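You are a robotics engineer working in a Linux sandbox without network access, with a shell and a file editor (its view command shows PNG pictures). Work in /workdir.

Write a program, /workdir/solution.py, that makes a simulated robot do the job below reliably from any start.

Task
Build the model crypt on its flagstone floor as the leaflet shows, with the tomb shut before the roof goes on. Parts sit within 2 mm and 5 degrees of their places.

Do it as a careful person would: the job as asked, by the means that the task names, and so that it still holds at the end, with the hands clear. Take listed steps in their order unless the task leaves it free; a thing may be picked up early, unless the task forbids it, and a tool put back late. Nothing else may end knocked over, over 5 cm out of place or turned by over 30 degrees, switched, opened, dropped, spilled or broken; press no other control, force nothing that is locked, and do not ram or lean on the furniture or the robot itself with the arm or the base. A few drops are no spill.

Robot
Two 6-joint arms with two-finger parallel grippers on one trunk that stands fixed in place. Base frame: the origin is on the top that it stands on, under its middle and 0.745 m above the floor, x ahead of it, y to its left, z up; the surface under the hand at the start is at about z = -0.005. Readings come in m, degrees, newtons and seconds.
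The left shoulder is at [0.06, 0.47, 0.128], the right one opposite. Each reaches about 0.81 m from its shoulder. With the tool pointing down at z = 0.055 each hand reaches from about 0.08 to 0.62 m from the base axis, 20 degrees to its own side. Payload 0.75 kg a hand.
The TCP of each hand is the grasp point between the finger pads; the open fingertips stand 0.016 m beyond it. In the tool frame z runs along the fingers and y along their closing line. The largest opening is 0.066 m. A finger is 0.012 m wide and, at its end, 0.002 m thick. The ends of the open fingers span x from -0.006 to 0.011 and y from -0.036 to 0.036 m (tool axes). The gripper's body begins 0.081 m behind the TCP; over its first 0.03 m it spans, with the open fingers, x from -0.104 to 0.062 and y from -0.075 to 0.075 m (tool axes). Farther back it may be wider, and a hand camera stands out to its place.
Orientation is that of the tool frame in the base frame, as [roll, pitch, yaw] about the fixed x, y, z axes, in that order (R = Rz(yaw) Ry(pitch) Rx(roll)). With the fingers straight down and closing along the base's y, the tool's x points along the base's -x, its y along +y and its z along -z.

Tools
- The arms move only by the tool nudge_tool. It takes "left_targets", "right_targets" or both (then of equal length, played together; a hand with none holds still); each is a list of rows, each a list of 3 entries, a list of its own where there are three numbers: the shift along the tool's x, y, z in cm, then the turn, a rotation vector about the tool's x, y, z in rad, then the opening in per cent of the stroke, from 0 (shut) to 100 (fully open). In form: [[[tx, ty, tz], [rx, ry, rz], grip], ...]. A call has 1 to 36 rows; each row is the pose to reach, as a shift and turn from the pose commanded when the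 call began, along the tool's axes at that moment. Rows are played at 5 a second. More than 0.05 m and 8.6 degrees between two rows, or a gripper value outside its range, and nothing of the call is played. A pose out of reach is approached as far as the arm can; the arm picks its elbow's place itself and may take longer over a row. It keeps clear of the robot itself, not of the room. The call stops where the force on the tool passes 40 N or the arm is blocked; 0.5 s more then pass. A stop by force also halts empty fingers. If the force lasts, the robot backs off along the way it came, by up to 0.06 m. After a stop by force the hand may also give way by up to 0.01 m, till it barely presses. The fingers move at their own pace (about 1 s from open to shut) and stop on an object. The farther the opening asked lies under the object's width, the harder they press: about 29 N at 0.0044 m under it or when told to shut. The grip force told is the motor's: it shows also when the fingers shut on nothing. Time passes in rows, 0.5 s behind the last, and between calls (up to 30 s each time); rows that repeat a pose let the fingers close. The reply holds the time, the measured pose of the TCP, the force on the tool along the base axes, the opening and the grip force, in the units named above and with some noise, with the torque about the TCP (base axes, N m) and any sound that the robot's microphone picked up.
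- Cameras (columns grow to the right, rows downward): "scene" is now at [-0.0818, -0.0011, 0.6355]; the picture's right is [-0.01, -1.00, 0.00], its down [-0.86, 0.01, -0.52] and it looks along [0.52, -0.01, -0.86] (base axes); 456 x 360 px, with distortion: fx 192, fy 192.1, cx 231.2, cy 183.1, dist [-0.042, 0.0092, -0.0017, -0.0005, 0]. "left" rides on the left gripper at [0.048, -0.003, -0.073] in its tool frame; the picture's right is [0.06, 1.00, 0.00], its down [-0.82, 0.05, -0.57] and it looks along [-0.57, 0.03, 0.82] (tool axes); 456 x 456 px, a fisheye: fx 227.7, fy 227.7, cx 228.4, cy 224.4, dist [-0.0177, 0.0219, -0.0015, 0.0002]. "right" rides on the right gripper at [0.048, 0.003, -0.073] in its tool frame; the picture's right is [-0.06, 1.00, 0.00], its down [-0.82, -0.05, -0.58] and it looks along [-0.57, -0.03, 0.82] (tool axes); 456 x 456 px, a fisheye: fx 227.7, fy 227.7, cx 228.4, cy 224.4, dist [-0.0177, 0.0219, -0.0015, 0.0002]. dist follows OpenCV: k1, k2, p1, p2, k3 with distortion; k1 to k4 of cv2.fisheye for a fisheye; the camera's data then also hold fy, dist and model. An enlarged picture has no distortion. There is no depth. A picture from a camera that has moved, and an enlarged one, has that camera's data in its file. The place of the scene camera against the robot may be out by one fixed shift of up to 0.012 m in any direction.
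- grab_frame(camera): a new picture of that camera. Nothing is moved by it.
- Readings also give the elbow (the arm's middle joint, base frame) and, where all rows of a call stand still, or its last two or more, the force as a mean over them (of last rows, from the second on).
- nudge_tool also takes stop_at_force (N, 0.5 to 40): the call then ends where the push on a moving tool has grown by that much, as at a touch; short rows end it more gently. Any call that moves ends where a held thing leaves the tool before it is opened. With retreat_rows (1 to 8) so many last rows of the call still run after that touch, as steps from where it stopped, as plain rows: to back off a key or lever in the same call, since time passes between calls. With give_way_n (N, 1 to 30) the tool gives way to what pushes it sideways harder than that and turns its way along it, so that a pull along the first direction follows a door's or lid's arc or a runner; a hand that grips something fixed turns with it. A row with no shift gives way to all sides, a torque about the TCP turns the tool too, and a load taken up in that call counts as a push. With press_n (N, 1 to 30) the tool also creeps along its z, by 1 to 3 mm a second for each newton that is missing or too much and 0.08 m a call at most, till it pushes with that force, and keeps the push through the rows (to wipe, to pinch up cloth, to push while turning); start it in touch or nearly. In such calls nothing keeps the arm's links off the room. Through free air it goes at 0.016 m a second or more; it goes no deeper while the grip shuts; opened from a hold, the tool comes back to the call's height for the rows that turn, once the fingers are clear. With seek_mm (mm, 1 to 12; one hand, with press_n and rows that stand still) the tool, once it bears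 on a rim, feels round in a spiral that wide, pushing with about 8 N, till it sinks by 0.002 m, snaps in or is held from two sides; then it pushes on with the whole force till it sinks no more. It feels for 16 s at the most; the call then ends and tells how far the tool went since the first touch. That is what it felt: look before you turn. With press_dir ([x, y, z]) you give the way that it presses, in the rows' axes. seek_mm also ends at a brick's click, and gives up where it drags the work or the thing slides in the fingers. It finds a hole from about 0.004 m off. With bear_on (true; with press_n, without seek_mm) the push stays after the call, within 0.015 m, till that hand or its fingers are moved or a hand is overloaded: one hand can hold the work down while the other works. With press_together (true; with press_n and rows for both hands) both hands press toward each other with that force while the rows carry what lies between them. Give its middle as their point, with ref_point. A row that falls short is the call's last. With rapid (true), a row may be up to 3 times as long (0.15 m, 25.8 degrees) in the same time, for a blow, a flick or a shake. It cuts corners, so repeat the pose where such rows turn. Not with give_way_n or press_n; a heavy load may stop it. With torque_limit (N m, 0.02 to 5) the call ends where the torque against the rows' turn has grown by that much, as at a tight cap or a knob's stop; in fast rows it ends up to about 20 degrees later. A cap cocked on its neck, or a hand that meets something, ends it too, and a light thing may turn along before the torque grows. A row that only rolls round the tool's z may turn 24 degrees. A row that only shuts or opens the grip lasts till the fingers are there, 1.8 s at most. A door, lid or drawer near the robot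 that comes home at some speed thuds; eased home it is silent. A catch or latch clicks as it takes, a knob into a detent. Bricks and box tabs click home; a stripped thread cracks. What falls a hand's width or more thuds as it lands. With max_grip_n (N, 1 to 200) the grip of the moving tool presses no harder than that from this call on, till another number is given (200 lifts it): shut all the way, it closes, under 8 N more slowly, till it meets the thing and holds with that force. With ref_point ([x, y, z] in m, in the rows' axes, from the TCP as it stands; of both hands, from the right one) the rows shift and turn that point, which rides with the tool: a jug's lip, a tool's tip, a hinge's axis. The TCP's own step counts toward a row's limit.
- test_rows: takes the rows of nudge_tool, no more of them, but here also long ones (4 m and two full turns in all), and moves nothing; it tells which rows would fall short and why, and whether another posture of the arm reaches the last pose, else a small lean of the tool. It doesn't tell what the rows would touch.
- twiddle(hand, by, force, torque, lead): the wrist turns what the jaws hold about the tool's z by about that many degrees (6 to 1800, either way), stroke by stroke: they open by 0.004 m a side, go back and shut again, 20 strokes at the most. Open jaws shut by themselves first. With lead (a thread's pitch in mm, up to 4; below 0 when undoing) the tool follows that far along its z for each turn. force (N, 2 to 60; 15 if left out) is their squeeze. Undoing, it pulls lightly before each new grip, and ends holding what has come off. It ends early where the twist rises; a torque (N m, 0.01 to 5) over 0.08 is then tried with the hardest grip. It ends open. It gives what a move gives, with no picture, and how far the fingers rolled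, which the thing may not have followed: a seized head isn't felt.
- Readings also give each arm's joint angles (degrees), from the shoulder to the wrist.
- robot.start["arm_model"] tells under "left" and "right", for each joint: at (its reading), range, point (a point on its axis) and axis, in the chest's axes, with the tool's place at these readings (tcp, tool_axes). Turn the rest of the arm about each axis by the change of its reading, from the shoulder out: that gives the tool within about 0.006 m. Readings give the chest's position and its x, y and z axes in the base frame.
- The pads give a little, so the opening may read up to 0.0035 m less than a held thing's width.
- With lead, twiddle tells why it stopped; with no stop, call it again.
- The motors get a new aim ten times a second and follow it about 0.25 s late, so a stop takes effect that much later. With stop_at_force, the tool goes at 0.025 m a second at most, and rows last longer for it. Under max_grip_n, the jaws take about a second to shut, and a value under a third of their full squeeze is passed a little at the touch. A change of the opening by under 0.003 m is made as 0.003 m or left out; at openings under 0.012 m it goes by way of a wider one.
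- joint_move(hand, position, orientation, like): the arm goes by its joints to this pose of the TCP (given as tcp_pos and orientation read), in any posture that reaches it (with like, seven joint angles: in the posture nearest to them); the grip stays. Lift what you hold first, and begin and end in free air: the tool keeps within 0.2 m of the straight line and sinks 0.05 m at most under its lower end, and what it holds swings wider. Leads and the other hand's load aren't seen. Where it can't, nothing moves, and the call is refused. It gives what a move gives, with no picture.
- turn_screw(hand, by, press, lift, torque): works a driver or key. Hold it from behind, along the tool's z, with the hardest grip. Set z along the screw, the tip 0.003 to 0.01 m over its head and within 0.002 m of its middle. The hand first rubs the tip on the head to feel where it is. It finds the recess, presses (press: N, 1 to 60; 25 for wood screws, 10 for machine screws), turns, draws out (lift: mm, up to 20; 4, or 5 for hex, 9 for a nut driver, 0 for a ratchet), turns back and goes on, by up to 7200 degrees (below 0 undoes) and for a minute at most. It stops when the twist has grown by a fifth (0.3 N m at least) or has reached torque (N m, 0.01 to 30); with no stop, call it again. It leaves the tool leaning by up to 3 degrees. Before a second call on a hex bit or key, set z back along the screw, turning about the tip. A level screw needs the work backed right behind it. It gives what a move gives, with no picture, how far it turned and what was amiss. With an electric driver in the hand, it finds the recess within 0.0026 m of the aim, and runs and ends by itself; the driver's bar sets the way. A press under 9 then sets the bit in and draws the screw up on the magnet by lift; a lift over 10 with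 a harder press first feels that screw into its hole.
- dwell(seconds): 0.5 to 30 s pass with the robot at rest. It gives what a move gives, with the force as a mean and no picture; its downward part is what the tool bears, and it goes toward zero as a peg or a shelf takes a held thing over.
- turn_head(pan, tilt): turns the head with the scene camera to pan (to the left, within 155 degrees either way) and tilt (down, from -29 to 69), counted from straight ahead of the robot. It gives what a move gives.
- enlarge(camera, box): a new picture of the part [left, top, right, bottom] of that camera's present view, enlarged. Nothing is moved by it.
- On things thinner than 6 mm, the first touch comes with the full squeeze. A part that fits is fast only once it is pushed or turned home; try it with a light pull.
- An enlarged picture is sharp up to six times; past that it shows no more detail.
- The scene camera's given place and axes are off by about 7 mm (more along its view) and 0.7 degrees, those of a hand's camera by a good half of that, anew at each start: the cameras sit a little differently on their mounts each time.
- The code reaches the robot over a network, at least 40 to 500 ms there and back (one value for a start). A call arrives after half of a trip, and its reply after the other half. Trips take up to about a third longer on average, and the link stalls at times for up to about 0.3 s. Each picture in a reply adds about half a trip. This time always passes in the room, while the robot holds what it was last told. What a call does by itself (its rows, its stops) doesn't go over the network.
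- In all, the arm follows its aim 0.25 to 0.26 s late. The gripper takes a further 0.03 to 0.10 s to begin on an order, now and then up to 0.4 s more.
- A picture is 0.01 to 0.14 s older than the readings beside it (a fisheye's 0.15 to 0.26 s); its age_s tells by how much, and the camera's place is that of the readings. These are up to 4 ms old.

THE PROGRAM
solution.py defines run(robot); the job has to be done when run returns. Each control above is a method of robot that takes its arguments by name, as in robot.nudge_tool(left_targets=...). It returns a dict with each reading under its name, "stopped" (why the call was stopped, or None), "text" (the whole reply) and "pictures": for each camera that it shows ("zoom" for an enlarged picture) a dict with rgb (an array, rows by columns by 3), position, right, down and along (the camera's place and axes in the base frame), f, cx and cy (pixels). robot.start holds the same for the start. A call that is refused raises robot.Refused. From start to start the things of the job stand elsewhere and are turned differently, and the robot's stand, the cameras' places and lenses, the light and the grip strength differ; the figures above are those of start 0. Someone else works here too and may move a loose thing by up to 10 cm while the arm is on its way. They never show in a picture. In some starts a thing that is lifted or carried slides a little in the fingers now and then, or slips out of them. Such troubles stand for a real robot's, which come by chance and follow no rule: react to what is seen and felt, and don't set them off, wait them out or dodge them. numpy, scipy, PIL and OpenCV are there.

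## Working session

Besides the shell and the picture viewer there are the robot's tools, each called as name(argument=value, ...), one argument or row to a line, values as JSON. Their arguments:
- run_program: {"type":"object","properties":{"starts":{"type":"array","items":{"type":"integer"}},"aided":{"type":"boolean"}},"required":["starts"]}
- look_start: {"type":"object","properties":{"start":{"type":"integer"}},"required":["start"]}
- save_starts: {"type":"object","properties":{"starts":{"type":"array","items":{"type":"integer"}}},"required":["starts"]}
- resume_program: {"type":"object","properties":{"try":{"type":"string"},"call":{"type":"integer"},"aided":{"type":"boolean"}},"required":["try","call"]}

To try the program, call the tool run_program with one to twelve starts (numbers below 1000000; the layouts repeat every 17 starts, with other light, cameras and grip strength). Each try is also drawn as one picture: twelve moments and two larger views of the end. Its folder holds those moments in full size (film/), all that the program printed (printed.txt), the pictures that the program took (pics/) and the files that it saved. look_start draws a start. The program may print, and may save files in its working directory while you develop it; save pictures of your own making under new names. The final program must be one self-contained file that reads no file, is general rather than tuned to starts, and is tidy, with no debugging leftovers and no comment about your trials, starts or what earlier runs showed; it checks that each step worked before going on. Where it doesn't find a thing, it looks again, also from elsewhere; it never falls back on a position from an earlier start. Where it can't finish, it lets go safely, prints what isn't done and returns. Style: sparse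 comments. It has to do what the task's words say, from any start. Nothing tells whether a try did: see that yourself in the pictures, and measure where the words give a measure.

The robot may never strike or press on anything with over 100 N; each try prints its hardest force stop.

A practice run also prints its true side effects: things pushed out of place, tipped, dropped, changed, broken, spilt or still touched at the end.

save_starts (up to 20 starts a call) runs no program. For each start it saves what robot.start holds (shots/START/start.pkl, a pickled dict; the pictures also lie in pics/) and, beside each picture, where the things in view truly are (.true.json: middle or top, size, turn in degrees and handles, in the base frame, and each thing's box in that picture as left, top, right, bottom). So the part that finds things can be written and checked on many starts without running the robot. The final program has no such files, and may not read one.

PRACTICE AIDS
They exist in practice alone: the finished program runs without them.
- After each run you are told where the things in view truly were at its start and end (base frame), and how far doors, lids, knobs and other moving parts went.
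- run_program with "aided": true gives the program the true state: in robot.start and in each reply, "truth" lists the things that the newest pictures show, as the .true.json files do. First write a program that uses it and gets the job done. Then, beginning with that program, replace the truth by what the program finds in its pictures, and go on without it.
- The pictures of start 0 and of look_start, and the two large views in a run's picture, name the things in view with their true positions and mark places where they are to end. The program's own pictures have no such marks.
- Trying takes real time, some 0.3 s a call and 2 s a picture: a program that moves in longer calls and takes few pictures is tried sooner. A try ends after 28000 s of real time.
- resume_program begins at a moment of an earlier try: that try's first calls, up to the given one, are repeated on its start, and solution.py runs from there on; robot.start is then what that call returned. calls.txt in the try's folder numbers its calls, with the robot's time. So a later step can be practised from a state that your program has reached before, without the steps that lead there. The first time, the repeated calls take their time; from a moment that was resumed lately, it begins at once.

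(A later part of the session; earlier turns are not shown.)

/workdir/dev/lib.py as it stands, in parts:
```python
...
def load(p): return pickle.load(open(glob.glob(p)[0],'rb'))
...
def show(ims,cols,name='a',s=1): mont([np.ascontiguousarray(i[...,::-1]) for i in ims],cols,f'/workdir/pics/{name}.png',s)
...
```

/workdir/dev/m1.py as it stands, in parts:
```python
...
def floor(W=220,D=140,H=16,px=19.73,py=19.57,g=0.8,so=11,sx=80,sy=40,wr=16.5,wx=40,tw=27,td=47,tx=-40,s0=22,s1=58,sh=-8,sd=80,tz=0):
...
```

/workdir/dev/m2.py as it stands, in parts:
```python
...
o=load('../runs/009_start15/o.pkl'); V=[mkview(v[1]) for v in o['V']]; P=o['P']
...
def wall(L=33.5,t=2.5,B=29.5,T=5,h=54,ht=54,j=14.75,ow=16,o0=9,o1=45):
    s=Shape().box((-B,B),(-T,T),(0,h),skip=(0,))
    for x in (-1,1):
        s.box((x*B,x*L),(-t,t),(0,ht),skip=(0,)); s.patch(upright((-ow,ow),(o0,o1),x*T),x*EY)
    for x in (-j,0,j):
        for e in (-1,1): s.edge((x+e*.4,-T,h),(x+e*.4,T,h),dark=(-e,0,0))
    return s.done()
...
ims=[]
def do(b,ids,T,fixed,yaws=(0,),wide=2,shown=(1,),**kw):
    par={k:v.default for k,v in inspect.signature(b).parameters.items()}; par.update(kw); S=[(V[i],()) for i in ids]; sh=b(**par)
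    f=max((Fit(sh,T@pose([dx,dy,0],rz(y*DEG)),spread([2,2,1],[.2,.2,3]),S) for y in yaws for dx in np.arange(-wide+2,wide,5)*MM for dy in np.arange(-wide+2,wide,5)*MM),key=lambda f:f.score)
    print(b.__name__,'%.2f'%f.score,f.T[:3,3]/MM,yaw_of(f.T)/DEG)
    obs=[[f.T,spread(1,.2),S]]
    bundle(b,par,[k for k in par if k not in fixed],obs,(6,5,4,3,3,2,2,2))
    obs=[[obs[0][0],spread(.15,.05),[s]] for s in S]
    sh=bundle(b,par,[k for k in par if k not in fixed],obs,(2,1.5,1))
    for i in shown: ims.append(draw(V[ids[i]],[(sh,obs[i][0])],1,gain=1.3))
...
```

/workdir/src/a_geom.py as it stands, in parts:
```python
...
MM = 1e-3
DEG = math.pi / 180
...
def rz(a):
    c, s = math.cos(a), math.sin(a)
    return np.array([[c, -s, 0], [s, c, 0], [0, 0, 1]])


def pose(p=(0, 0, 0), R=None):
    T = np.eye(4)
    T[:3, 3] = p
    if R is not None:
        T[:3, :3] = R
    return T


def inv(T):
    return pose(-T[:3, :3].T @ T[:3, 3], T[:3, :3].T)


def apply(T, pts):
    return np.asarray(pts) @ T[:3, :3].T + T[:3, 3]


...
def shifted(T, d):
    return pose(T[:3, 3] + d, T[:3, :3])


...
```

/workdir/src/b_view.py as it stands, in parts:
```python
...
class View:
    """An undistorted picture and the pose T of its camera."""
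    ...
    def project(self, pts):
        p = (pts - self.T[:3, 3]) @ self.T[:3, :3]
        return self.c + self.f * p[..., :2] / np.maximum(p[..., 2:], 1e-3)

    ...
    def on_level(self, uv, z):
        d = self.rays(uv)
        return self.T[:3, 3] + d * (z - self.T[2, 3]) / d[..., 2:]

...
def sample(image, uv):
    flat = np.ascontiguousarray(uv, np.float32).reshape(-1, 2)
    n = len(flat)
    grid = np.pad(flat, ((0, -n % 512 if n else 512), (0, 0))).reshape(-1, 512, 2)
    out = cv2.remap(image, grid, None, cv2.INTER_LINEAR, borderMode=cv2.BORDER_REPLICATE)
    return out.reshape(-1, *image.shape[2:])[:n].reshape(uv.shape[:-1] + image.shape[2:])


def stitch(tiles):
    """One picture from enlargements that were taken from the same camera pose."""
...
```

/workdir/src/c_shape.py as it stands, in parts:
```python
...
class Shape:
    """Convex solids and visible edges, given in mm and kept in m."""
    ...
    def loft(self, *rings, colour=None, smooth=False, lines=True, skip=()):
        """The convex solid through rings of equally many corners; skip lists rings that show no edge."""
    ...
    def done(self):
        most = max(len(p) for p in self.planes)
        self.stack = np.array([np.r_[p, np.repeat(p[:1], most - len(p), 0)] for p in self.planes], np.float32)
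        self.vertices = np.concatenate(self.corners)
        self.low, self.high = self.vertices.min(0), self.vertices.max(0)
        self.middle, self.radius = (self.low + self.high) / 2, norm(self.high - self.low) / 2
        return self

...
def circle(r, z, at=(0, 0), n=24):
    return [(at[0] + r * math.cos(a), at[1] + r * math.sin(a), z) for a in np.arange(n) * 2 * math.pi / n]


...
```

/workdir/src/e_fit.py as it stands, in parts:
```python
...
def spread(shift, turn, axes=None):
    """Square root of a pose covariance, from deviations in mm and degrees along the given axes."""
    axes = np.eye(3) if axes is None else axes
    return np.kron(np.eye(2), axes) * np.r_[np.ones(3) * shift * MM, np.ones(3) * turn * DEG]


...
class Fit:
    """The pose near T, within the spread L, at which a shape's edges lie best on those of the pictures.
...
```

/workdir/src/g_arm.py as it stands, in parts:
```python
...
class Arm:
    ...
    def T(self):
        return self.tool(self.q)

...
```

View /workdir/pics/a.png

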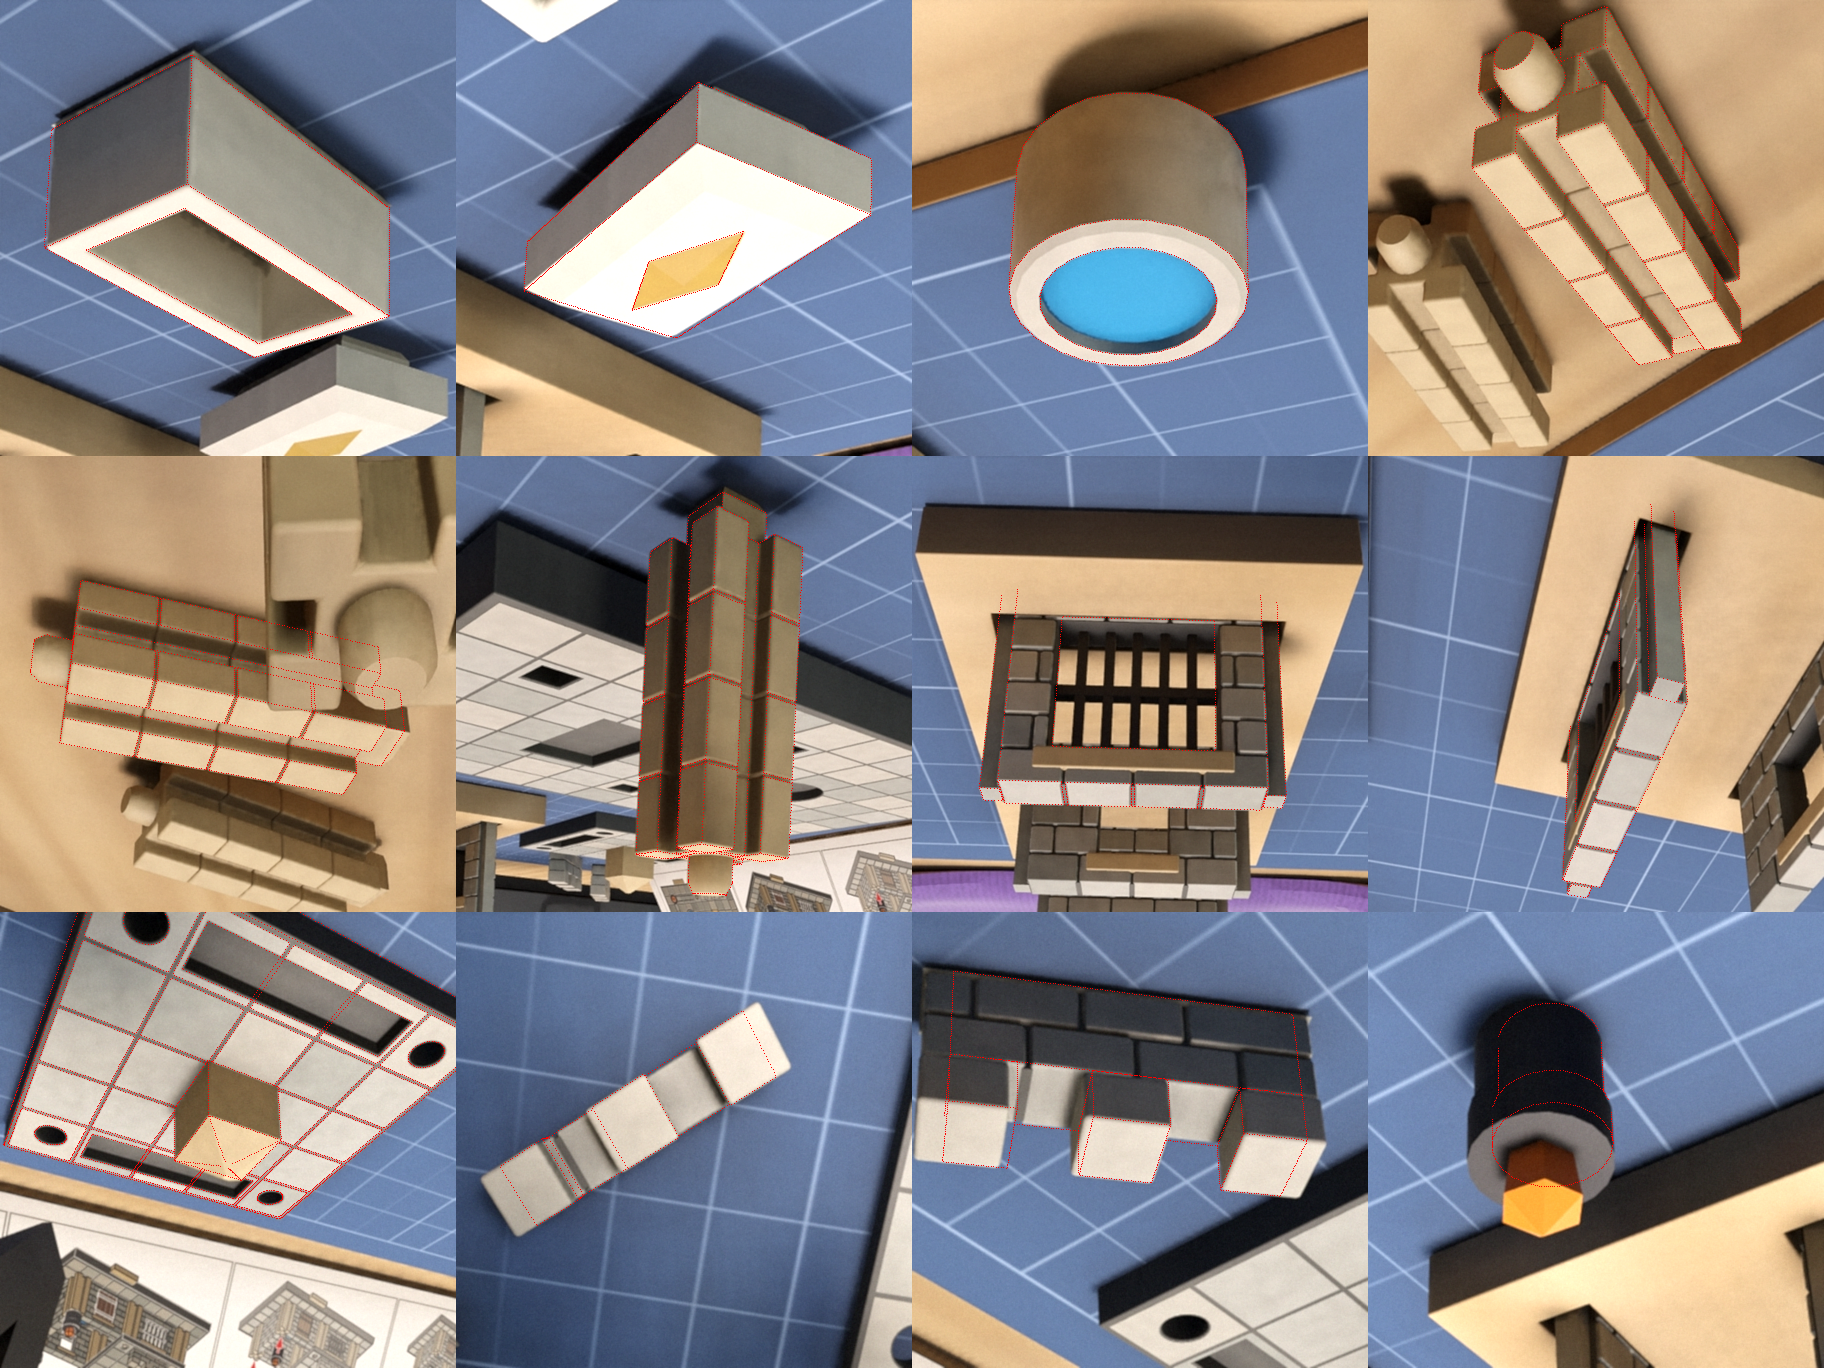

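```bash
cd /workdir/dev; cat > m3.py <<'E'
from m2 import *
def braz(r=10,h=14,R=11,H=20,fr=5,fR=6,fz=27,ft=33,ph=0):
    s=Shape().loft(circle(r,0),circle(r,h),smooth=True,skip=(1,)).loft(circle(R,h),circle(R,H),smooth=True)
    return s.loft(circle(fr,H,n=6),circle(fR,fz,n=6),circle(.3,ft,n=6)).done()
do(batt,(24,25,26),pose([.422,-.4147,.006]),('H',),(-53,),shown=(2,),L=28,T=6,h=16,H=24,m=5.4,m2=17)
do(braz,(27,28),pose([.284,-.368,.006]),('ph',),range(0,60,8),wide=7)
d=load('../runs/008_start30/o.pkl'); t=d['truth'][0]; T=pose(t['centre'],rz(t['yaw']*DEG))@pose([0,.005,.008])
v=View(stitch(d['tiles'])); F=floor(g=1.2,px=19.636,py=19.43,tz=.3,so=11.1,wr=16.75,tw=27.7,td=47.6,sh=-6.5)
f=max((Fit(F,shifted(T,[a,b,0]),spread(5,1),[(v,())]) for a in (-.015,0,.015) for b in (-.015,0,.015)),key=lambda f:f.score); print(f.score)
v.T=T@inv(f.T)@v.T; z=T[2,3]-.016
for n,pts,h in (('mat',[(386,113),(1540,111),(1705,535),(261,534)],0),('prack',[(471,352),(722,352),(709,500),(439,501),(507,384),(592,384),(579,464),(667,464)],14),('prackfoot',[(443,509)],0),('wrack',[(591,131),(727,131),(712,303),(561,302),(1229,283),(1433,487),(1265,487)],14),('wfoot',[(567,311),(1263,495)],0),('leaf',[(903,98),(1473,98)],-9),('plate',[(260,552),(120,1020),(1507,547)],-4),('mast',[(879,741),(773,860),(989,860)],0),('cloth',[(461,80),(884,85)],-5),('cable',[(345,230),(250,520),(1595,235),(1715,522)],-7)):
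    print(n,(v.on_level(pts,z+h*MM)[:,:2]/MM).round().tolist())
W=[t for t in d['truth'] if 'wall' in t['name']]
for t in (W[0],W[2],W[4],W[5]):
    Tw=Fit(wall(),pose(t['centre'],rz(t['yaw']*DEG))@pose([0,0,-.027]),spread([2,2,.5],[.1,.1,1]),[(v,())]).T
    X,Z=np.meshgrid(np.arange(-228,228)/6,np.arange(360,-20,-1)/6)
    im=sample(v.rgb,v.project(apply(Tw,np.stack([X,X*0-5,Z],-1)*MM))); im=np.clip(im*1.8,0,255).astype(np.uint8); im[::60,::6]=255; im[::6,48::60]=255; ims.append(im)
for i in (15,16):
    w=V[i]; G=o['V'][i][2]; im=np.clip(w.rgb*1.5,0,255).astype(np.uint8)
    for a in range(-120,81,20):
        for b in range(-200,21,20):
            u=w.project(apply(G,np.array([a,0,b] if i==16 else [0,a,b])*MM)).round().astype(int); cv2.circle(im,tuple(u),1,(255,0,0) if a==0 or b%100==0 else (0,255,0),-1)
    ims.append(im)
show(ims,4)
E
python3 m3.py
```

```text
Traceback (most recent call last):
  File "/workdir/dev/m3.py", line 5, in <module>
    do(batt,(24,25,26),pose([.422,-.4147,.006]),('H',),(-53,),shown=(2,),L=28,T=6,h=16,H=24,m=5.4,m2=17)
    ~~^^^^^^^^^^^^^^^^^^^^^^^^^^^^^^^^^^^^^^^^^^^^^^^^^^^^^^^^^^^^^^^^^^^^^^^^^^^^^^^^^^^^^^^^^^^^^^^^^^
TypeError: do() got multiple values for argument 'T'
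```

```bash
cd /workdir/dev; sed -i 's/def do(b,ids,T,fixed,/def do(b,ids,T,fixed,\/,/' m2.py; rm ../pics/a.png; python3 m3.py
```

```text
batt 0.38 [ 423.75 -415.07    5.76] -53.14578516126987
L=27.85(0.04) T=5.96(0.04) h=15.82(0.07) m=5.85(0.05) m2=16.18(0.05) z0=-0.11(0.10)
L=27.99(0.03) T=5.93(0.02) h=15.84(0.04) m=5.90(0.03) m2=16.17(0.03) z0=0.20(0.06)
braz 0.26 [ 286.64 -367.09    8.7 ] 52.3223998664595
r=10.17(0.12) h=14.38(0.34) R=11.10(0.05) H=19.56(0.29) fr=5.52(0.20) fR=6.64(0.07) fz=27.74(0.31) ft=32.79(0.35)
r=10.06(0.07) h=14.58(0.19) R=11.08(0.03) H=19.71(0.14) fr=5.34(0.10) fR=6.63(0.03) fz=27.86(0.15) ft=32.86(0.17)
0.7249157323633194
mat [[504.0, 362.0], [501.0, -476.0], [174.0, -476.0], [175.0, 361.0]]
prack [[291.0, 255.0], [290.0, 99.0], [190.0, 99.0], [190.0, 255.0], [268.0, 229.0], [268.0, 177.0], [213.0, 177.0], [213.0, 125.0]]
prackfoot [[191.0, 258.0]]
wrack [[473.0, 205.0], [472.0, 109.0], [327.0, 108.0], [328.0, 205.0], [341.0, -224.0], [198.0, -320.0], [198.0, -223.0]]
wfoot [[330.0, 205.0], [199.0, -226.0]]
leaf [[525.0, -15.0], [523.0, -437.0]]
plate [[166.0, 361.0], [-70.0, 360.0], [168.0, -362.0]]
mast [[58.0, -0.0], [0.0, 53.0], [0.0, -56.0]]
cloth [[541.0, 316.0], [534.0, -1.0]]
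cable [[402.0, 370.0], [187.0, 374.0], [395.0, -486.0], [185.0, -490.0]]
```

View /workdir/pics/a.png

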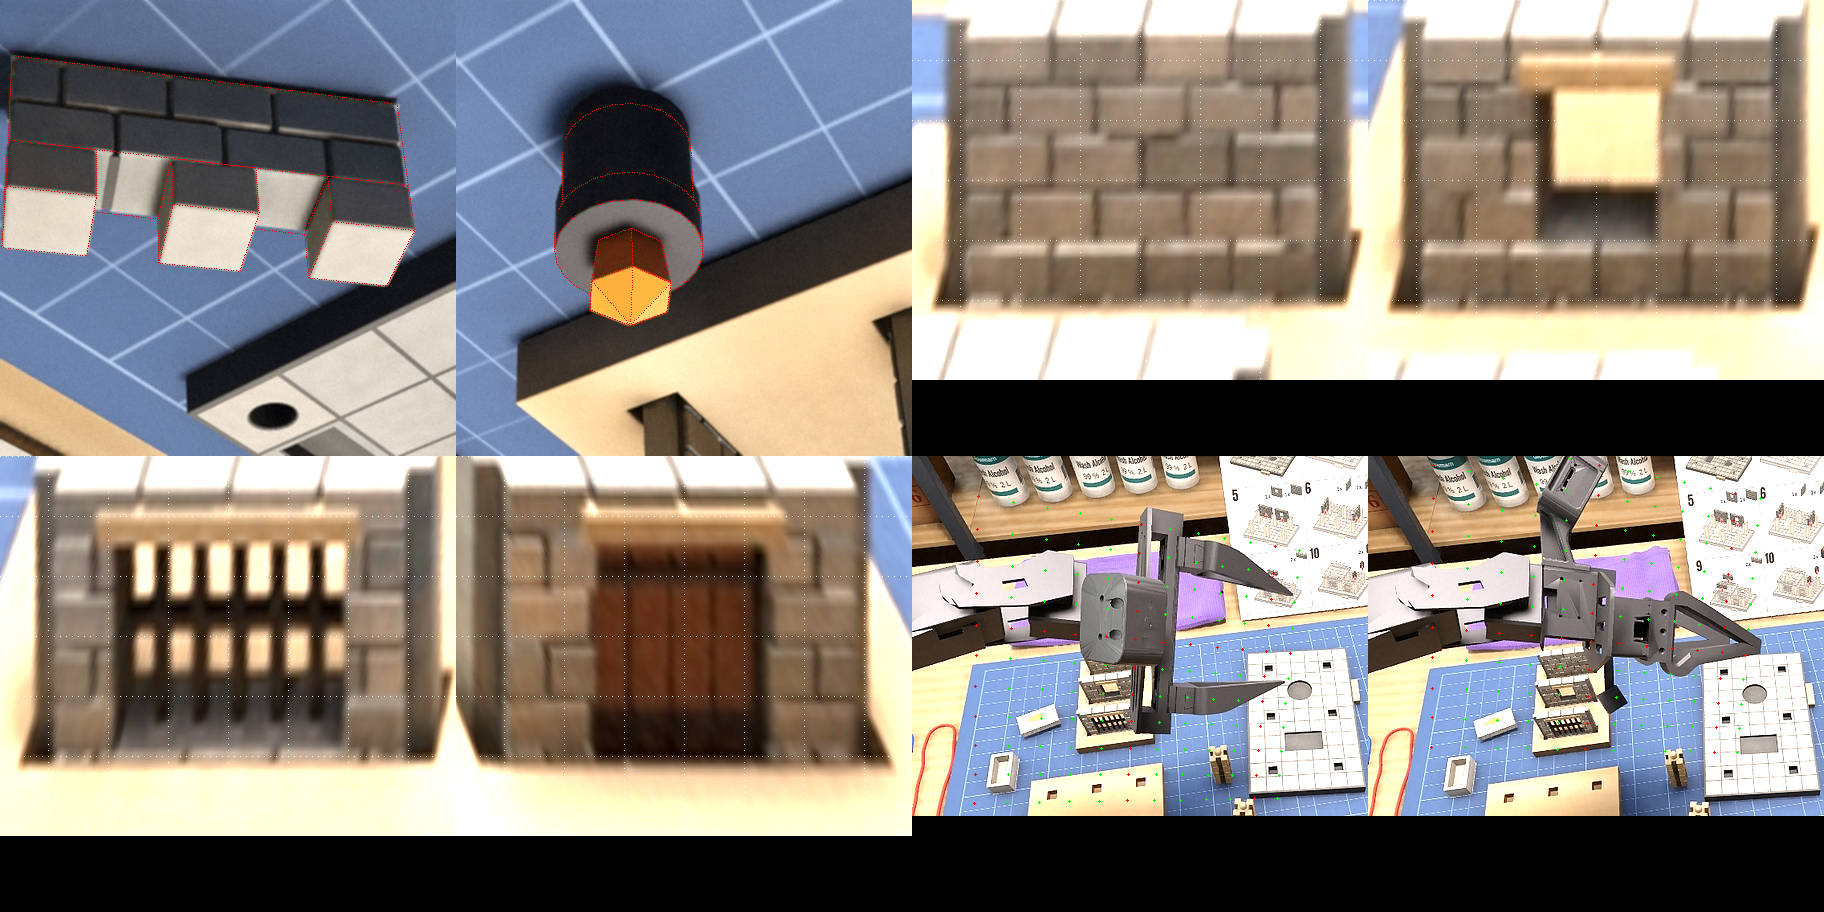

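```bash
cd /workdir && ls -la . src dev runs && wc -l src/*.py dev/*.py
```

```text
.:
total 68
drwxr-xr-x  8 agent agent  4096 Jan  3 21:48 .
drwxr-xr-x 22 root  root   4096 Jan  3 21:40 ..
drwxr-xr-x  2 agent agent  4096 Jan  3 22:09 dev
drwxr-xr-x  2 agent agent  4096 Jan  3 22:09 pics
drwxr-xr-x 15 agent agent  4096 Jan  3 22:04 runs
drwxr-xr-x 19 agent agent  4096 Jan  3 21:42 shots
-rw-r--r--  1 agent agent 31601 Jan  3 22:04 solution.py
drwxr-xr-x  2 agent agent  4096 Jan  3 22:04 src
drwxr-xr-x  3 agent agent  4096 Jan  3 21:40 start0

dev:
total 416
drwxr-xr-x 2 agent agent  4096 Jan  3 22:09 .
drwxr-xr-x 8 agent agent  4096 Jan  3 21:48 ..
-rw-r--r-- 1 agent agent  1234 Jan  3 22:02 c1.py
-rw-r--r-- 1 agent agent   801 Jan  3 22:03 c2.py
-rw-r--r-- 1 agent agent 70811 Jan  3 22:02 cal20.pkl
-rw-r--r-- 1 agent agent 70784 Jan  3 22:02 cal21.pkl
-rw-r--r-- 1 agent agent 70725 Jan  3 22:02 cal27.pkl
-rw-r--r-- 1 agent agent 70863 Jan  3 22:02 cal30.pkl
-rw-r--r-- 1 agent agent 70849 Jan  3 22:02 cal31.pkl
-rw-r--r-- 1 agent agent  1280 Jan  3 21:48 exp1.py
-rw-r--r-- 1 agent agent  1257 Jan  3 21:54 exp2.py
-rw-r--r-- 1 agent agent  1858 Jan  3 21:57 exp3.py
-rw-r--r-- 1 agent agent  3493 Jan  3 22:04 exp4.py
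-rw-r--r-- 1 agent agent  3339 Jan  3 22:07 lib.py
-rw-r--r-- 1 agent agent  2034 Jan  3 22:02 m1.py
-rw-r--r-- 1 agent agent  4101 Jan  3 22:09 m2.py
-rw-r--r-- 1 agent agent  2210 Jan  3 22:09 m3.py
-rw-r--r-- 1 agent agent   706 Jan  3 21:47 mont.py

runs:
total 60
drwxr-xr-x 15 agent agent 4096 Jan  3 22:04 .
drwxr-xr-x  8 agent agent 4096 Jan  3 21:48 ..
drwxr-xr-x  3 agent agent 4096 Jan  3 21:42 002_start1
drwxr-xr-x  4 agent agent 4096 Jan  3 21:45 003_start15
drwxr-xr-x  4 agent agent 4096 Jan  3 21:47 004_start15
drwxr-xr-x  4 agent agent 4096 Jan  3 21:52 005_start15
drwxr-xr-x  4 agent agent 4096 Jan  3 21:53 006_start14
drwxr-xr-x  4 agent agent 4096 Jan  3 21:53 006_start15
drwxr-xr-x  4 agent agent 4096 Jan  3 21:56 007_start15
drwxr-xr-x  4 agent agent 4096 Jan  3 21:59 008_start20
drwxr-xr-x  4 agent agent 4096 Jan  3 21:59 008_start21
drwxr-xr-x  4 agent agent 4096 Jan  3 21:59 008_start27
drwxr-xr-x  4 agent agent 4096 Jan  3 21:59 008_start30
drwxr-xr-x  4 agent agent 4096 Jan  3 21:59 008_start31
drwxr-xr-x  4 agent agent 4096 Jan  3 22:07 009_start15

src:
total 44
drwxr-xr-x 2 agent agent 4096 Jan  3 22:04 .
drwxr-xr-x 8 agent agent 4096 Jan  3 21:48 ..
-rw-r--r-- 1 agent agent 3438 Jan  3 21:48 a_geom.py
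-rw-r--r-- 1 agent agent 2593 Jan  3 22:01 b_view.py
-rw-r--r-- 1 agent agent 5240 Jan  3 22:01 c_shape.py
-rw-r--r-- 1 agent agent 7037 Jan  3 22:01 e_fit.py
-rw-r--r-- 1 agent agent 9149 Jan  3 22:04 g_arm.py
  132 src/a_geom.py
   55 src/b_view.py
  108 src/c_shape.py
  143 src/e_fit.py
  191 src/g_arm.py
   23 dev/c1.py
   19 dev/c2.py
   20 dev/exp1.py
   28 dev/exp2.py
   31 dev/exp3.py
   57 dev/exp4.py
   51 dev/lib.py
   33 dev/m1.py
   70 dev/m2.py
   24 dev/m3.py
   13 dev/mont.py
  998 total
```

```bash
cd /workdir && cat src/a_geom.py src/b_view.py src/c_shape.py
```

```text
import itertools
import math

import cv2
import numpy as np
from scipy.spatial.transform import Rotation

MM = 1e-3
DEG = math.pi / 180
EX, EY, EZ = np.eye(3)


# ---------------------------------------------------------------- geometry

def rot(v):
    return cv2.Rodrigues(np.asarray(v, float))[0]


def rotvec(R):
    w = np.array([R[2, 1] - R[1, 2], R[0, 2] - R[2, 0], R[1, 0] - R[0, 1]]) / 2
    s, c = math.sqrt(w @ w), (R[0, 0] + R[1, 1] + R[2, 2] - 1) / 2
    if c < -0.99:
        return Rotation.from_matrix(R).as_rotvec()
    return w * (math.atan2(s, c) / s) if s > 1e-12 else w


def rx(a):
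    c, s = math.cos(a), math.sin(a)
    return np.array([[1, 0, 0], [0, c, -s], [0, s, c]])


def ry(a):
    c, s = math.cos(a), math.sin(a)
    return np.array([[c, 0, s], [0, 1, 0], [-s, 0, c]])


def rz(a):
    c, s = math.cos(a), math.sin(a)
    return np.array([[c, -s, 0], [s, c, 0], [0, 0, 1]])


def pose(p=(0, 0, 0), R=None):
    T = np.eye(4)
    T[:3, 3] = p
    if R is not None:
        T[:3, :3] = R
    return T


def inv(T):
    return pose(-T[:3, :3].T @ T[:3, 3], T[:3, :3].T)


def apply(T, pts):
    return np.asarray(pts) @ T[:3, :3].T + T[:3, 3]


def norm(v):
    return np.sqrt(np.sum(np.square(v), axis=-1))


def unit(v):
    return np.asarray(v) / np.maximum(norm(v), 1e-12)[..., None]


def shifted(T, d):
    return pose(T[:3, 3] + d, T[:3, :3])


def moved(T, d):
    """T shifted by d[:3] and turned about its own origin by d[3:], both in outer axes."""
    return pose(T[:3, 3] + d[:3], rot(d[3:]) @ T[:3, :3])


def delta(A, B):
    """The d for which moved(A, d) is B."""
    return np.r_[B[:3, 3] - A[:3, 3], rotvec(B[:3, :3] @ A[:3, :3].T)]


def blend(A, B, t):
    return moved(A, t * delta(A, B))


def wrap(a):
    return (a + math.pi) % (2 * math.pi) - math.pi


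def yaw_of(T):
    return math.atan2(T[1, 0], T[0, 0])


# ---------------------------------------------------------------- kinematics

SHOULDER = {"left": np.array([0.06, 0.47, 0.128]), "right": np.array([0.06, -0.47, 0.128])}
UPPER, FORE, HAND = math.hypot(0.05955, 0.3), 0.3, 0.1997
CRANK = math.atan2(0.05955, 0.3)


def chain(side, q):
    """Elbow, wrist and tool pose at the six joint angles q."""
    R = rz(q[0])
    elbow = SHOULDER[side] + UPPER * (R @ ry(q[1] + CRANK))[:, 2]
    R = R @ ry(q[1] + q[2])
    wrist = elbow + FORE * R[:, 2]
    R = R @ rz(q[3]) @ ry(q[4]) @ rz(q[5])
    return elbow, wrist, pose(wrist + HAND * R[:, 2], R)


def fk(side, q):
    return chain(side, q)[2]


def ik(side, T):
    w = T[:3, 3] - HAND * T[:3, 2] - SHOULDER[side]
    c = (w @ w - UPPER ** 2 - FORE ** 2) / (2 * UPPER * FORE)
    if abs(c) >= 1:
        return None
    bend = math.acos(c)
    lean = math.atan2(math.hypot(w[0], w[1]), w[2]) - math.atan2(FORE * math.sin(bend), UPPER + FORE * c)
    waist = math.atan2(w[1], w[0])
    M = (rz(waist) @ ry(lean + bend)).T @ T[:3, :3]
    return np.array([waist, lean - CRANK, bend + CRANK, math.atan2(M[1, 2], M[0, 2]),
                     math.acos(max(-1.0, min(1.0, M[2, 2]))), math.atan2(M[2, 1], -M[2, 0])])


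def jacobian(side, q):
    elbow, wrist, T = chain(side, q)
    across = rz(q[0])[:, 1]
    fore = rz(q[0]) @ ry(q[1] + q[2])
    axes = np.array([EZ, across, across, fore[:, 2], (fore @ rz(q[3]))[:, 1], T[:3, 2]])
    points = np.array([SHOULDER[side], SHOULDER[side], elbow, wrist, wrist, wrist])
    return np.c_[np.cross(axes, T[:3, 3] - points), axes].T


# ---------------------------------------------------------------- pictures

class View:
    """An undistorted picture and the pose T of its camera."""

    def __init__(self, picture):
        self.rgb = np.ascontiguousarray(picture["rgb"])
        self.f, self.c = picture["f"], np.array([picture["cx"], picture["cy"]])
        u, _, vt = np.linalg.svd(np.c_[picture["right"], picture["down"], picture["along"]])
        self.T = pose(picture["position"], u @ vt)
        self.size = np.array(self.rgb.shape[1::-1])
        self.soft = cv2.GaussianBlur(self.rgb.astype(np.float32), (0, 0), 0.6)
        self.grain = 1 + 0.7 * float(np.percentile(norm(self.soft[2::5, ::5] - self.soft[:-2:5, ::5]), 30))

    def project(self, pts):
        p = (pts - self.T[:3, 3]) @ self.T[:3, :3]
        return self.c + self.f * p[..., :2] / np.maximum(p[..., 2:], 1e-3)

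    def rays(self, uv):
        d = (np.asarray(uv, float) - self.c) / self.f
        return np.concatenate([d, np.ones_like(d[..., :1])], -1) @ self.T[:3, :3].T

    def on_level(self, uv, z):
        d = self.rays(uv)
        return self.T[:3, 3] + d * (z - self.T[2, 3]) / d[..., 2:]

    def holds(self, uv, margin=2):
        return np.all((uv > margin) & (uv < self.size - 1 - margin), -1)


def sample(image, uv):
    flat = np.ascontiguousarray(uv, np.float32).reshape(-1, 2)
    n = len(flat)
    grid = np.pad(flat, ((0, -n % 512 if n else 512), (0, 0))).reshape(-1, 512, 2)
    out = cv2.remap(image, grid, None, cv2.INTER_LINEAR, borderMode=cv2.BORDER_REPLICATE)
    return out.reshape(-1, *image.shape[2:])[:n].reshape(uv.shape[:-1] + image.shape[2:])


def stitch(tiles):
    """One picture from enlargements that were taken from the same camera pose."""
    f = float(np.median([t["f"] for t in tiles]))
    spans = np.array([[(np.array(p) - (t["cx"], t["cy"])) * f / t["f"] for p in ((0, 0), t["rgb"].shape[1::-1])]
                      for t in tiles])
    low = np.floor(spans[:, 0].min(0))
    size = tuple(int(n) for n in spans[:, 1].max(0) - low)
    total = np.zeros(size[::-1] + (4,), np.float32)
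    for t, span in zip(tiles, spans):
        ramps = [np.clip(np.minimum(np.arange(n), np.arange(n)[::-1]) - 1, 0, 8) for n in t["rgb"].shape[:2]]
        weight = np.outer(*ramps)[..., None].astype(np.float32)
        M = np.c_[np.eye(2) * f / t["f"], span[0] - low]
        total += cv2.warpAffine(np.concatenate([t["rgb"] * weight, weight], 2), M, size)
    rgb = (total[..., :3] / np.maximum(total[..., 3:], 1e-3)).round().astype(np.uint8)
    return dict(tiles[0], rgb=rgb, f=f, cx=-low[0], cy=-low[1])


# ---------------------------------------------------------------- shapes

class Shape:
    """Convex solids and visible edges, given in mm and kept in m."""

    def __init__(self):
        self.planes, self.corners, self.edges, self.faces, self.cache = [], [], [], [], {}

    def edge(self, a, b, n1=EZ, n2=None, dark=(0, 0, 0), outline=False):
        """dark points to the darker side if that is known; an outline edge shows only as a silhouette."""
        self.edges.append(np.r_[np.multiply(a, MM), np.multiply(b, MM), n1, n1 if n2 is None else n2, dark, outline])

    def patch(self, ring, normal=EZ, inside=0, colour=None):
        """A flat outline whose inside is darker (1), lighter (-1) or either (0)."""
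        ring = np.array(ring, float)
        for a, b in zip(ring, np.roll(ring, -1, 0)):
            side = unit(np.cross(normal, b - a))
            self.edge(a, b, normal, dark=side * inside * np.sign(side @ (ring.mean(0) - a)))
        if colour:
            self.faces.append((ring * MM, np.array(normal, float), colour))

    def loft(self, *rings, colour=None, smooth=False, lines=True, skip=()):
        """The convex solid through rings of equally many corners; skip lists rings that show no edge."""
        rings = np.array(rings, float)
        middle, n = rings.mean((0, 1)), rings.shape[1]

        def face(pts):
            normal = unit(np.cross(pts - pts[0], np.roll(pts, -1, 0) - pts[0]).sum(0))
            normal *= np.sign(normal @ (pts.mean(0) - middle))
            planes.append(np.r_[normal, (rings @ normal).max() * MM])
            if colour:
                self.faces.append((pts * MM, normal, colour))
            return normal

        planes = []
        bands = [[face(rings[0])] * n]
        for a, b in zip(rings, rings[1:]):
            bands.append([face(np.array([a[i - 1], a[i], b[i], b[i - 1]])) for i in range(n)])
        bands.append([face(rings[-1])] * n)
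        for k, i in itertools.product(range(len(rings) * lines), range(n)):
            if k not in skip:
                soft = bands[k][i] @ bands[k + 1][i] > 0.85
                self.edge(rings[k, i - 1], rings[k, i], bands[k][i], bands[k + 1][i], outline=soft)
            if k:
                self.edge(rings[k - 1, i], rings[k, i], bands[k][i], bands[k][(i + 1) % n], outline=smooth)
        self.planes.append(np.array(planes))
        self.corners.append(rings.reshape(-1, 3) * MM)
        return self

    def box(self, x, y, z, **how):
        return self.loft(*[[(x[0], y[0], h), (x[1], y[0], h), (x[1], y[1], h), (x[0], y[1], h)] for h in z], **how)

    def done(self):
        most = max(len(p) for p in self.planes)
        self.stack = np.array([np.r_[p, np.repeat(p[:1], most - len(p), 0)] for p in self.planes], np.float32)
        self.vertices = np.concatenate(self.corners)
        self.low, self.high = self.vertices.min(0), self.vertices.max(0)
        self.middle, self.radius = (self.low + self.high) / 2, norm(self.high - self.low) / 2
        return self

    def marks(self, spacing):
        """Points along the edges: place, tangent, both face normals, dark side, outline flag."""
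        level = round(2 * math.log2(max(spacing, 0.4 * MM) / MM))
        if level not in self.cache:
            e = np.array(self.edges)
            count = np.maximum(np.round(norm(e[:, 3:6] - e[:, :3]) / (MM * 2 ** (level / 2))), 1).astype(int)
            t = np.concatenate([(np.arange(n) + 0.5) / n for n in count])[:, None]
            e = np.repeat(e, count, 0)
            self.cache[level] = np.c_[e[:, :3] * (1 - t) + e[:, 3:6] * t, unit(e[:, 3:6] - e[:, :3]), e[:, 6:]]
        return self.cache[level]

    def hides(self, eye, pts, grow=-0.08 * MM):
        """Which of the points lie behind this shape as seen from eye (all in its own frame)."""
        d = pts - eye
        t = np.clip(d @ (self.middle - eye) / np.sum(d * d, 1), 0, 1)
        near = np.flatnonzero(norm(eye + d * t[:, None] - self.middle) < self.radius + abs(grow))
        hidden = np.zeros(len(pts), bool)
        for planes in self.planes if len(near) else ():
            room = (planes[:, 3] + grow - planes[:, :3] @ eye)[:, None]
            rate = planes[:, :3] @ d[near].T + 1e-15
            t = room / rate
            hidden[near] |= np.where(rate < 0, t, 0).max(0) < np.where(rate > 0, t, 1).min(0)
        return hidden

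    def distance(self, pts):
        """A lower bound of each point's distance from the shape; negative inside."""
        return np.min([(p[:, :3] @ pts.T - p[:, 3:]).max(0) for p in self.planes], 0)

    def seen(self, eye, spacing):
        m = self.marks(spacing)
        sight = unit(eye - m[:, :3])
        a, b = np.sum(sight * m[:, 6:9], 1), np.sum(sight * m[:, 9:12], 1)
        m = m[np.where(m[:, 15] > 0, a * b < 0, np.maximum(a, b) > 0.1)]
        return m[~self.hides(eye, m[:, :3])]


def oblong(w, d, z, at=(0, 0)):
    return [(at[0] + x * w / 2, at[1] + y * d / 2, z) for x, y in ((-1, -1), (1, -1), (1, 1), (-1, 1))]


def circle(r, z, at=(0, 0), n=24):
    return [(at[0] + r * math.cos(a), at[1] + r * math.sin(a), z) for a in np.arange(n) * 2 * math.pi / n]


def upright(x, z, y):
    return [(x[0], y, z[0]), (x[1], y, z[0]), (x[1], y, z[1]), (x[0], y, z[1])]
```

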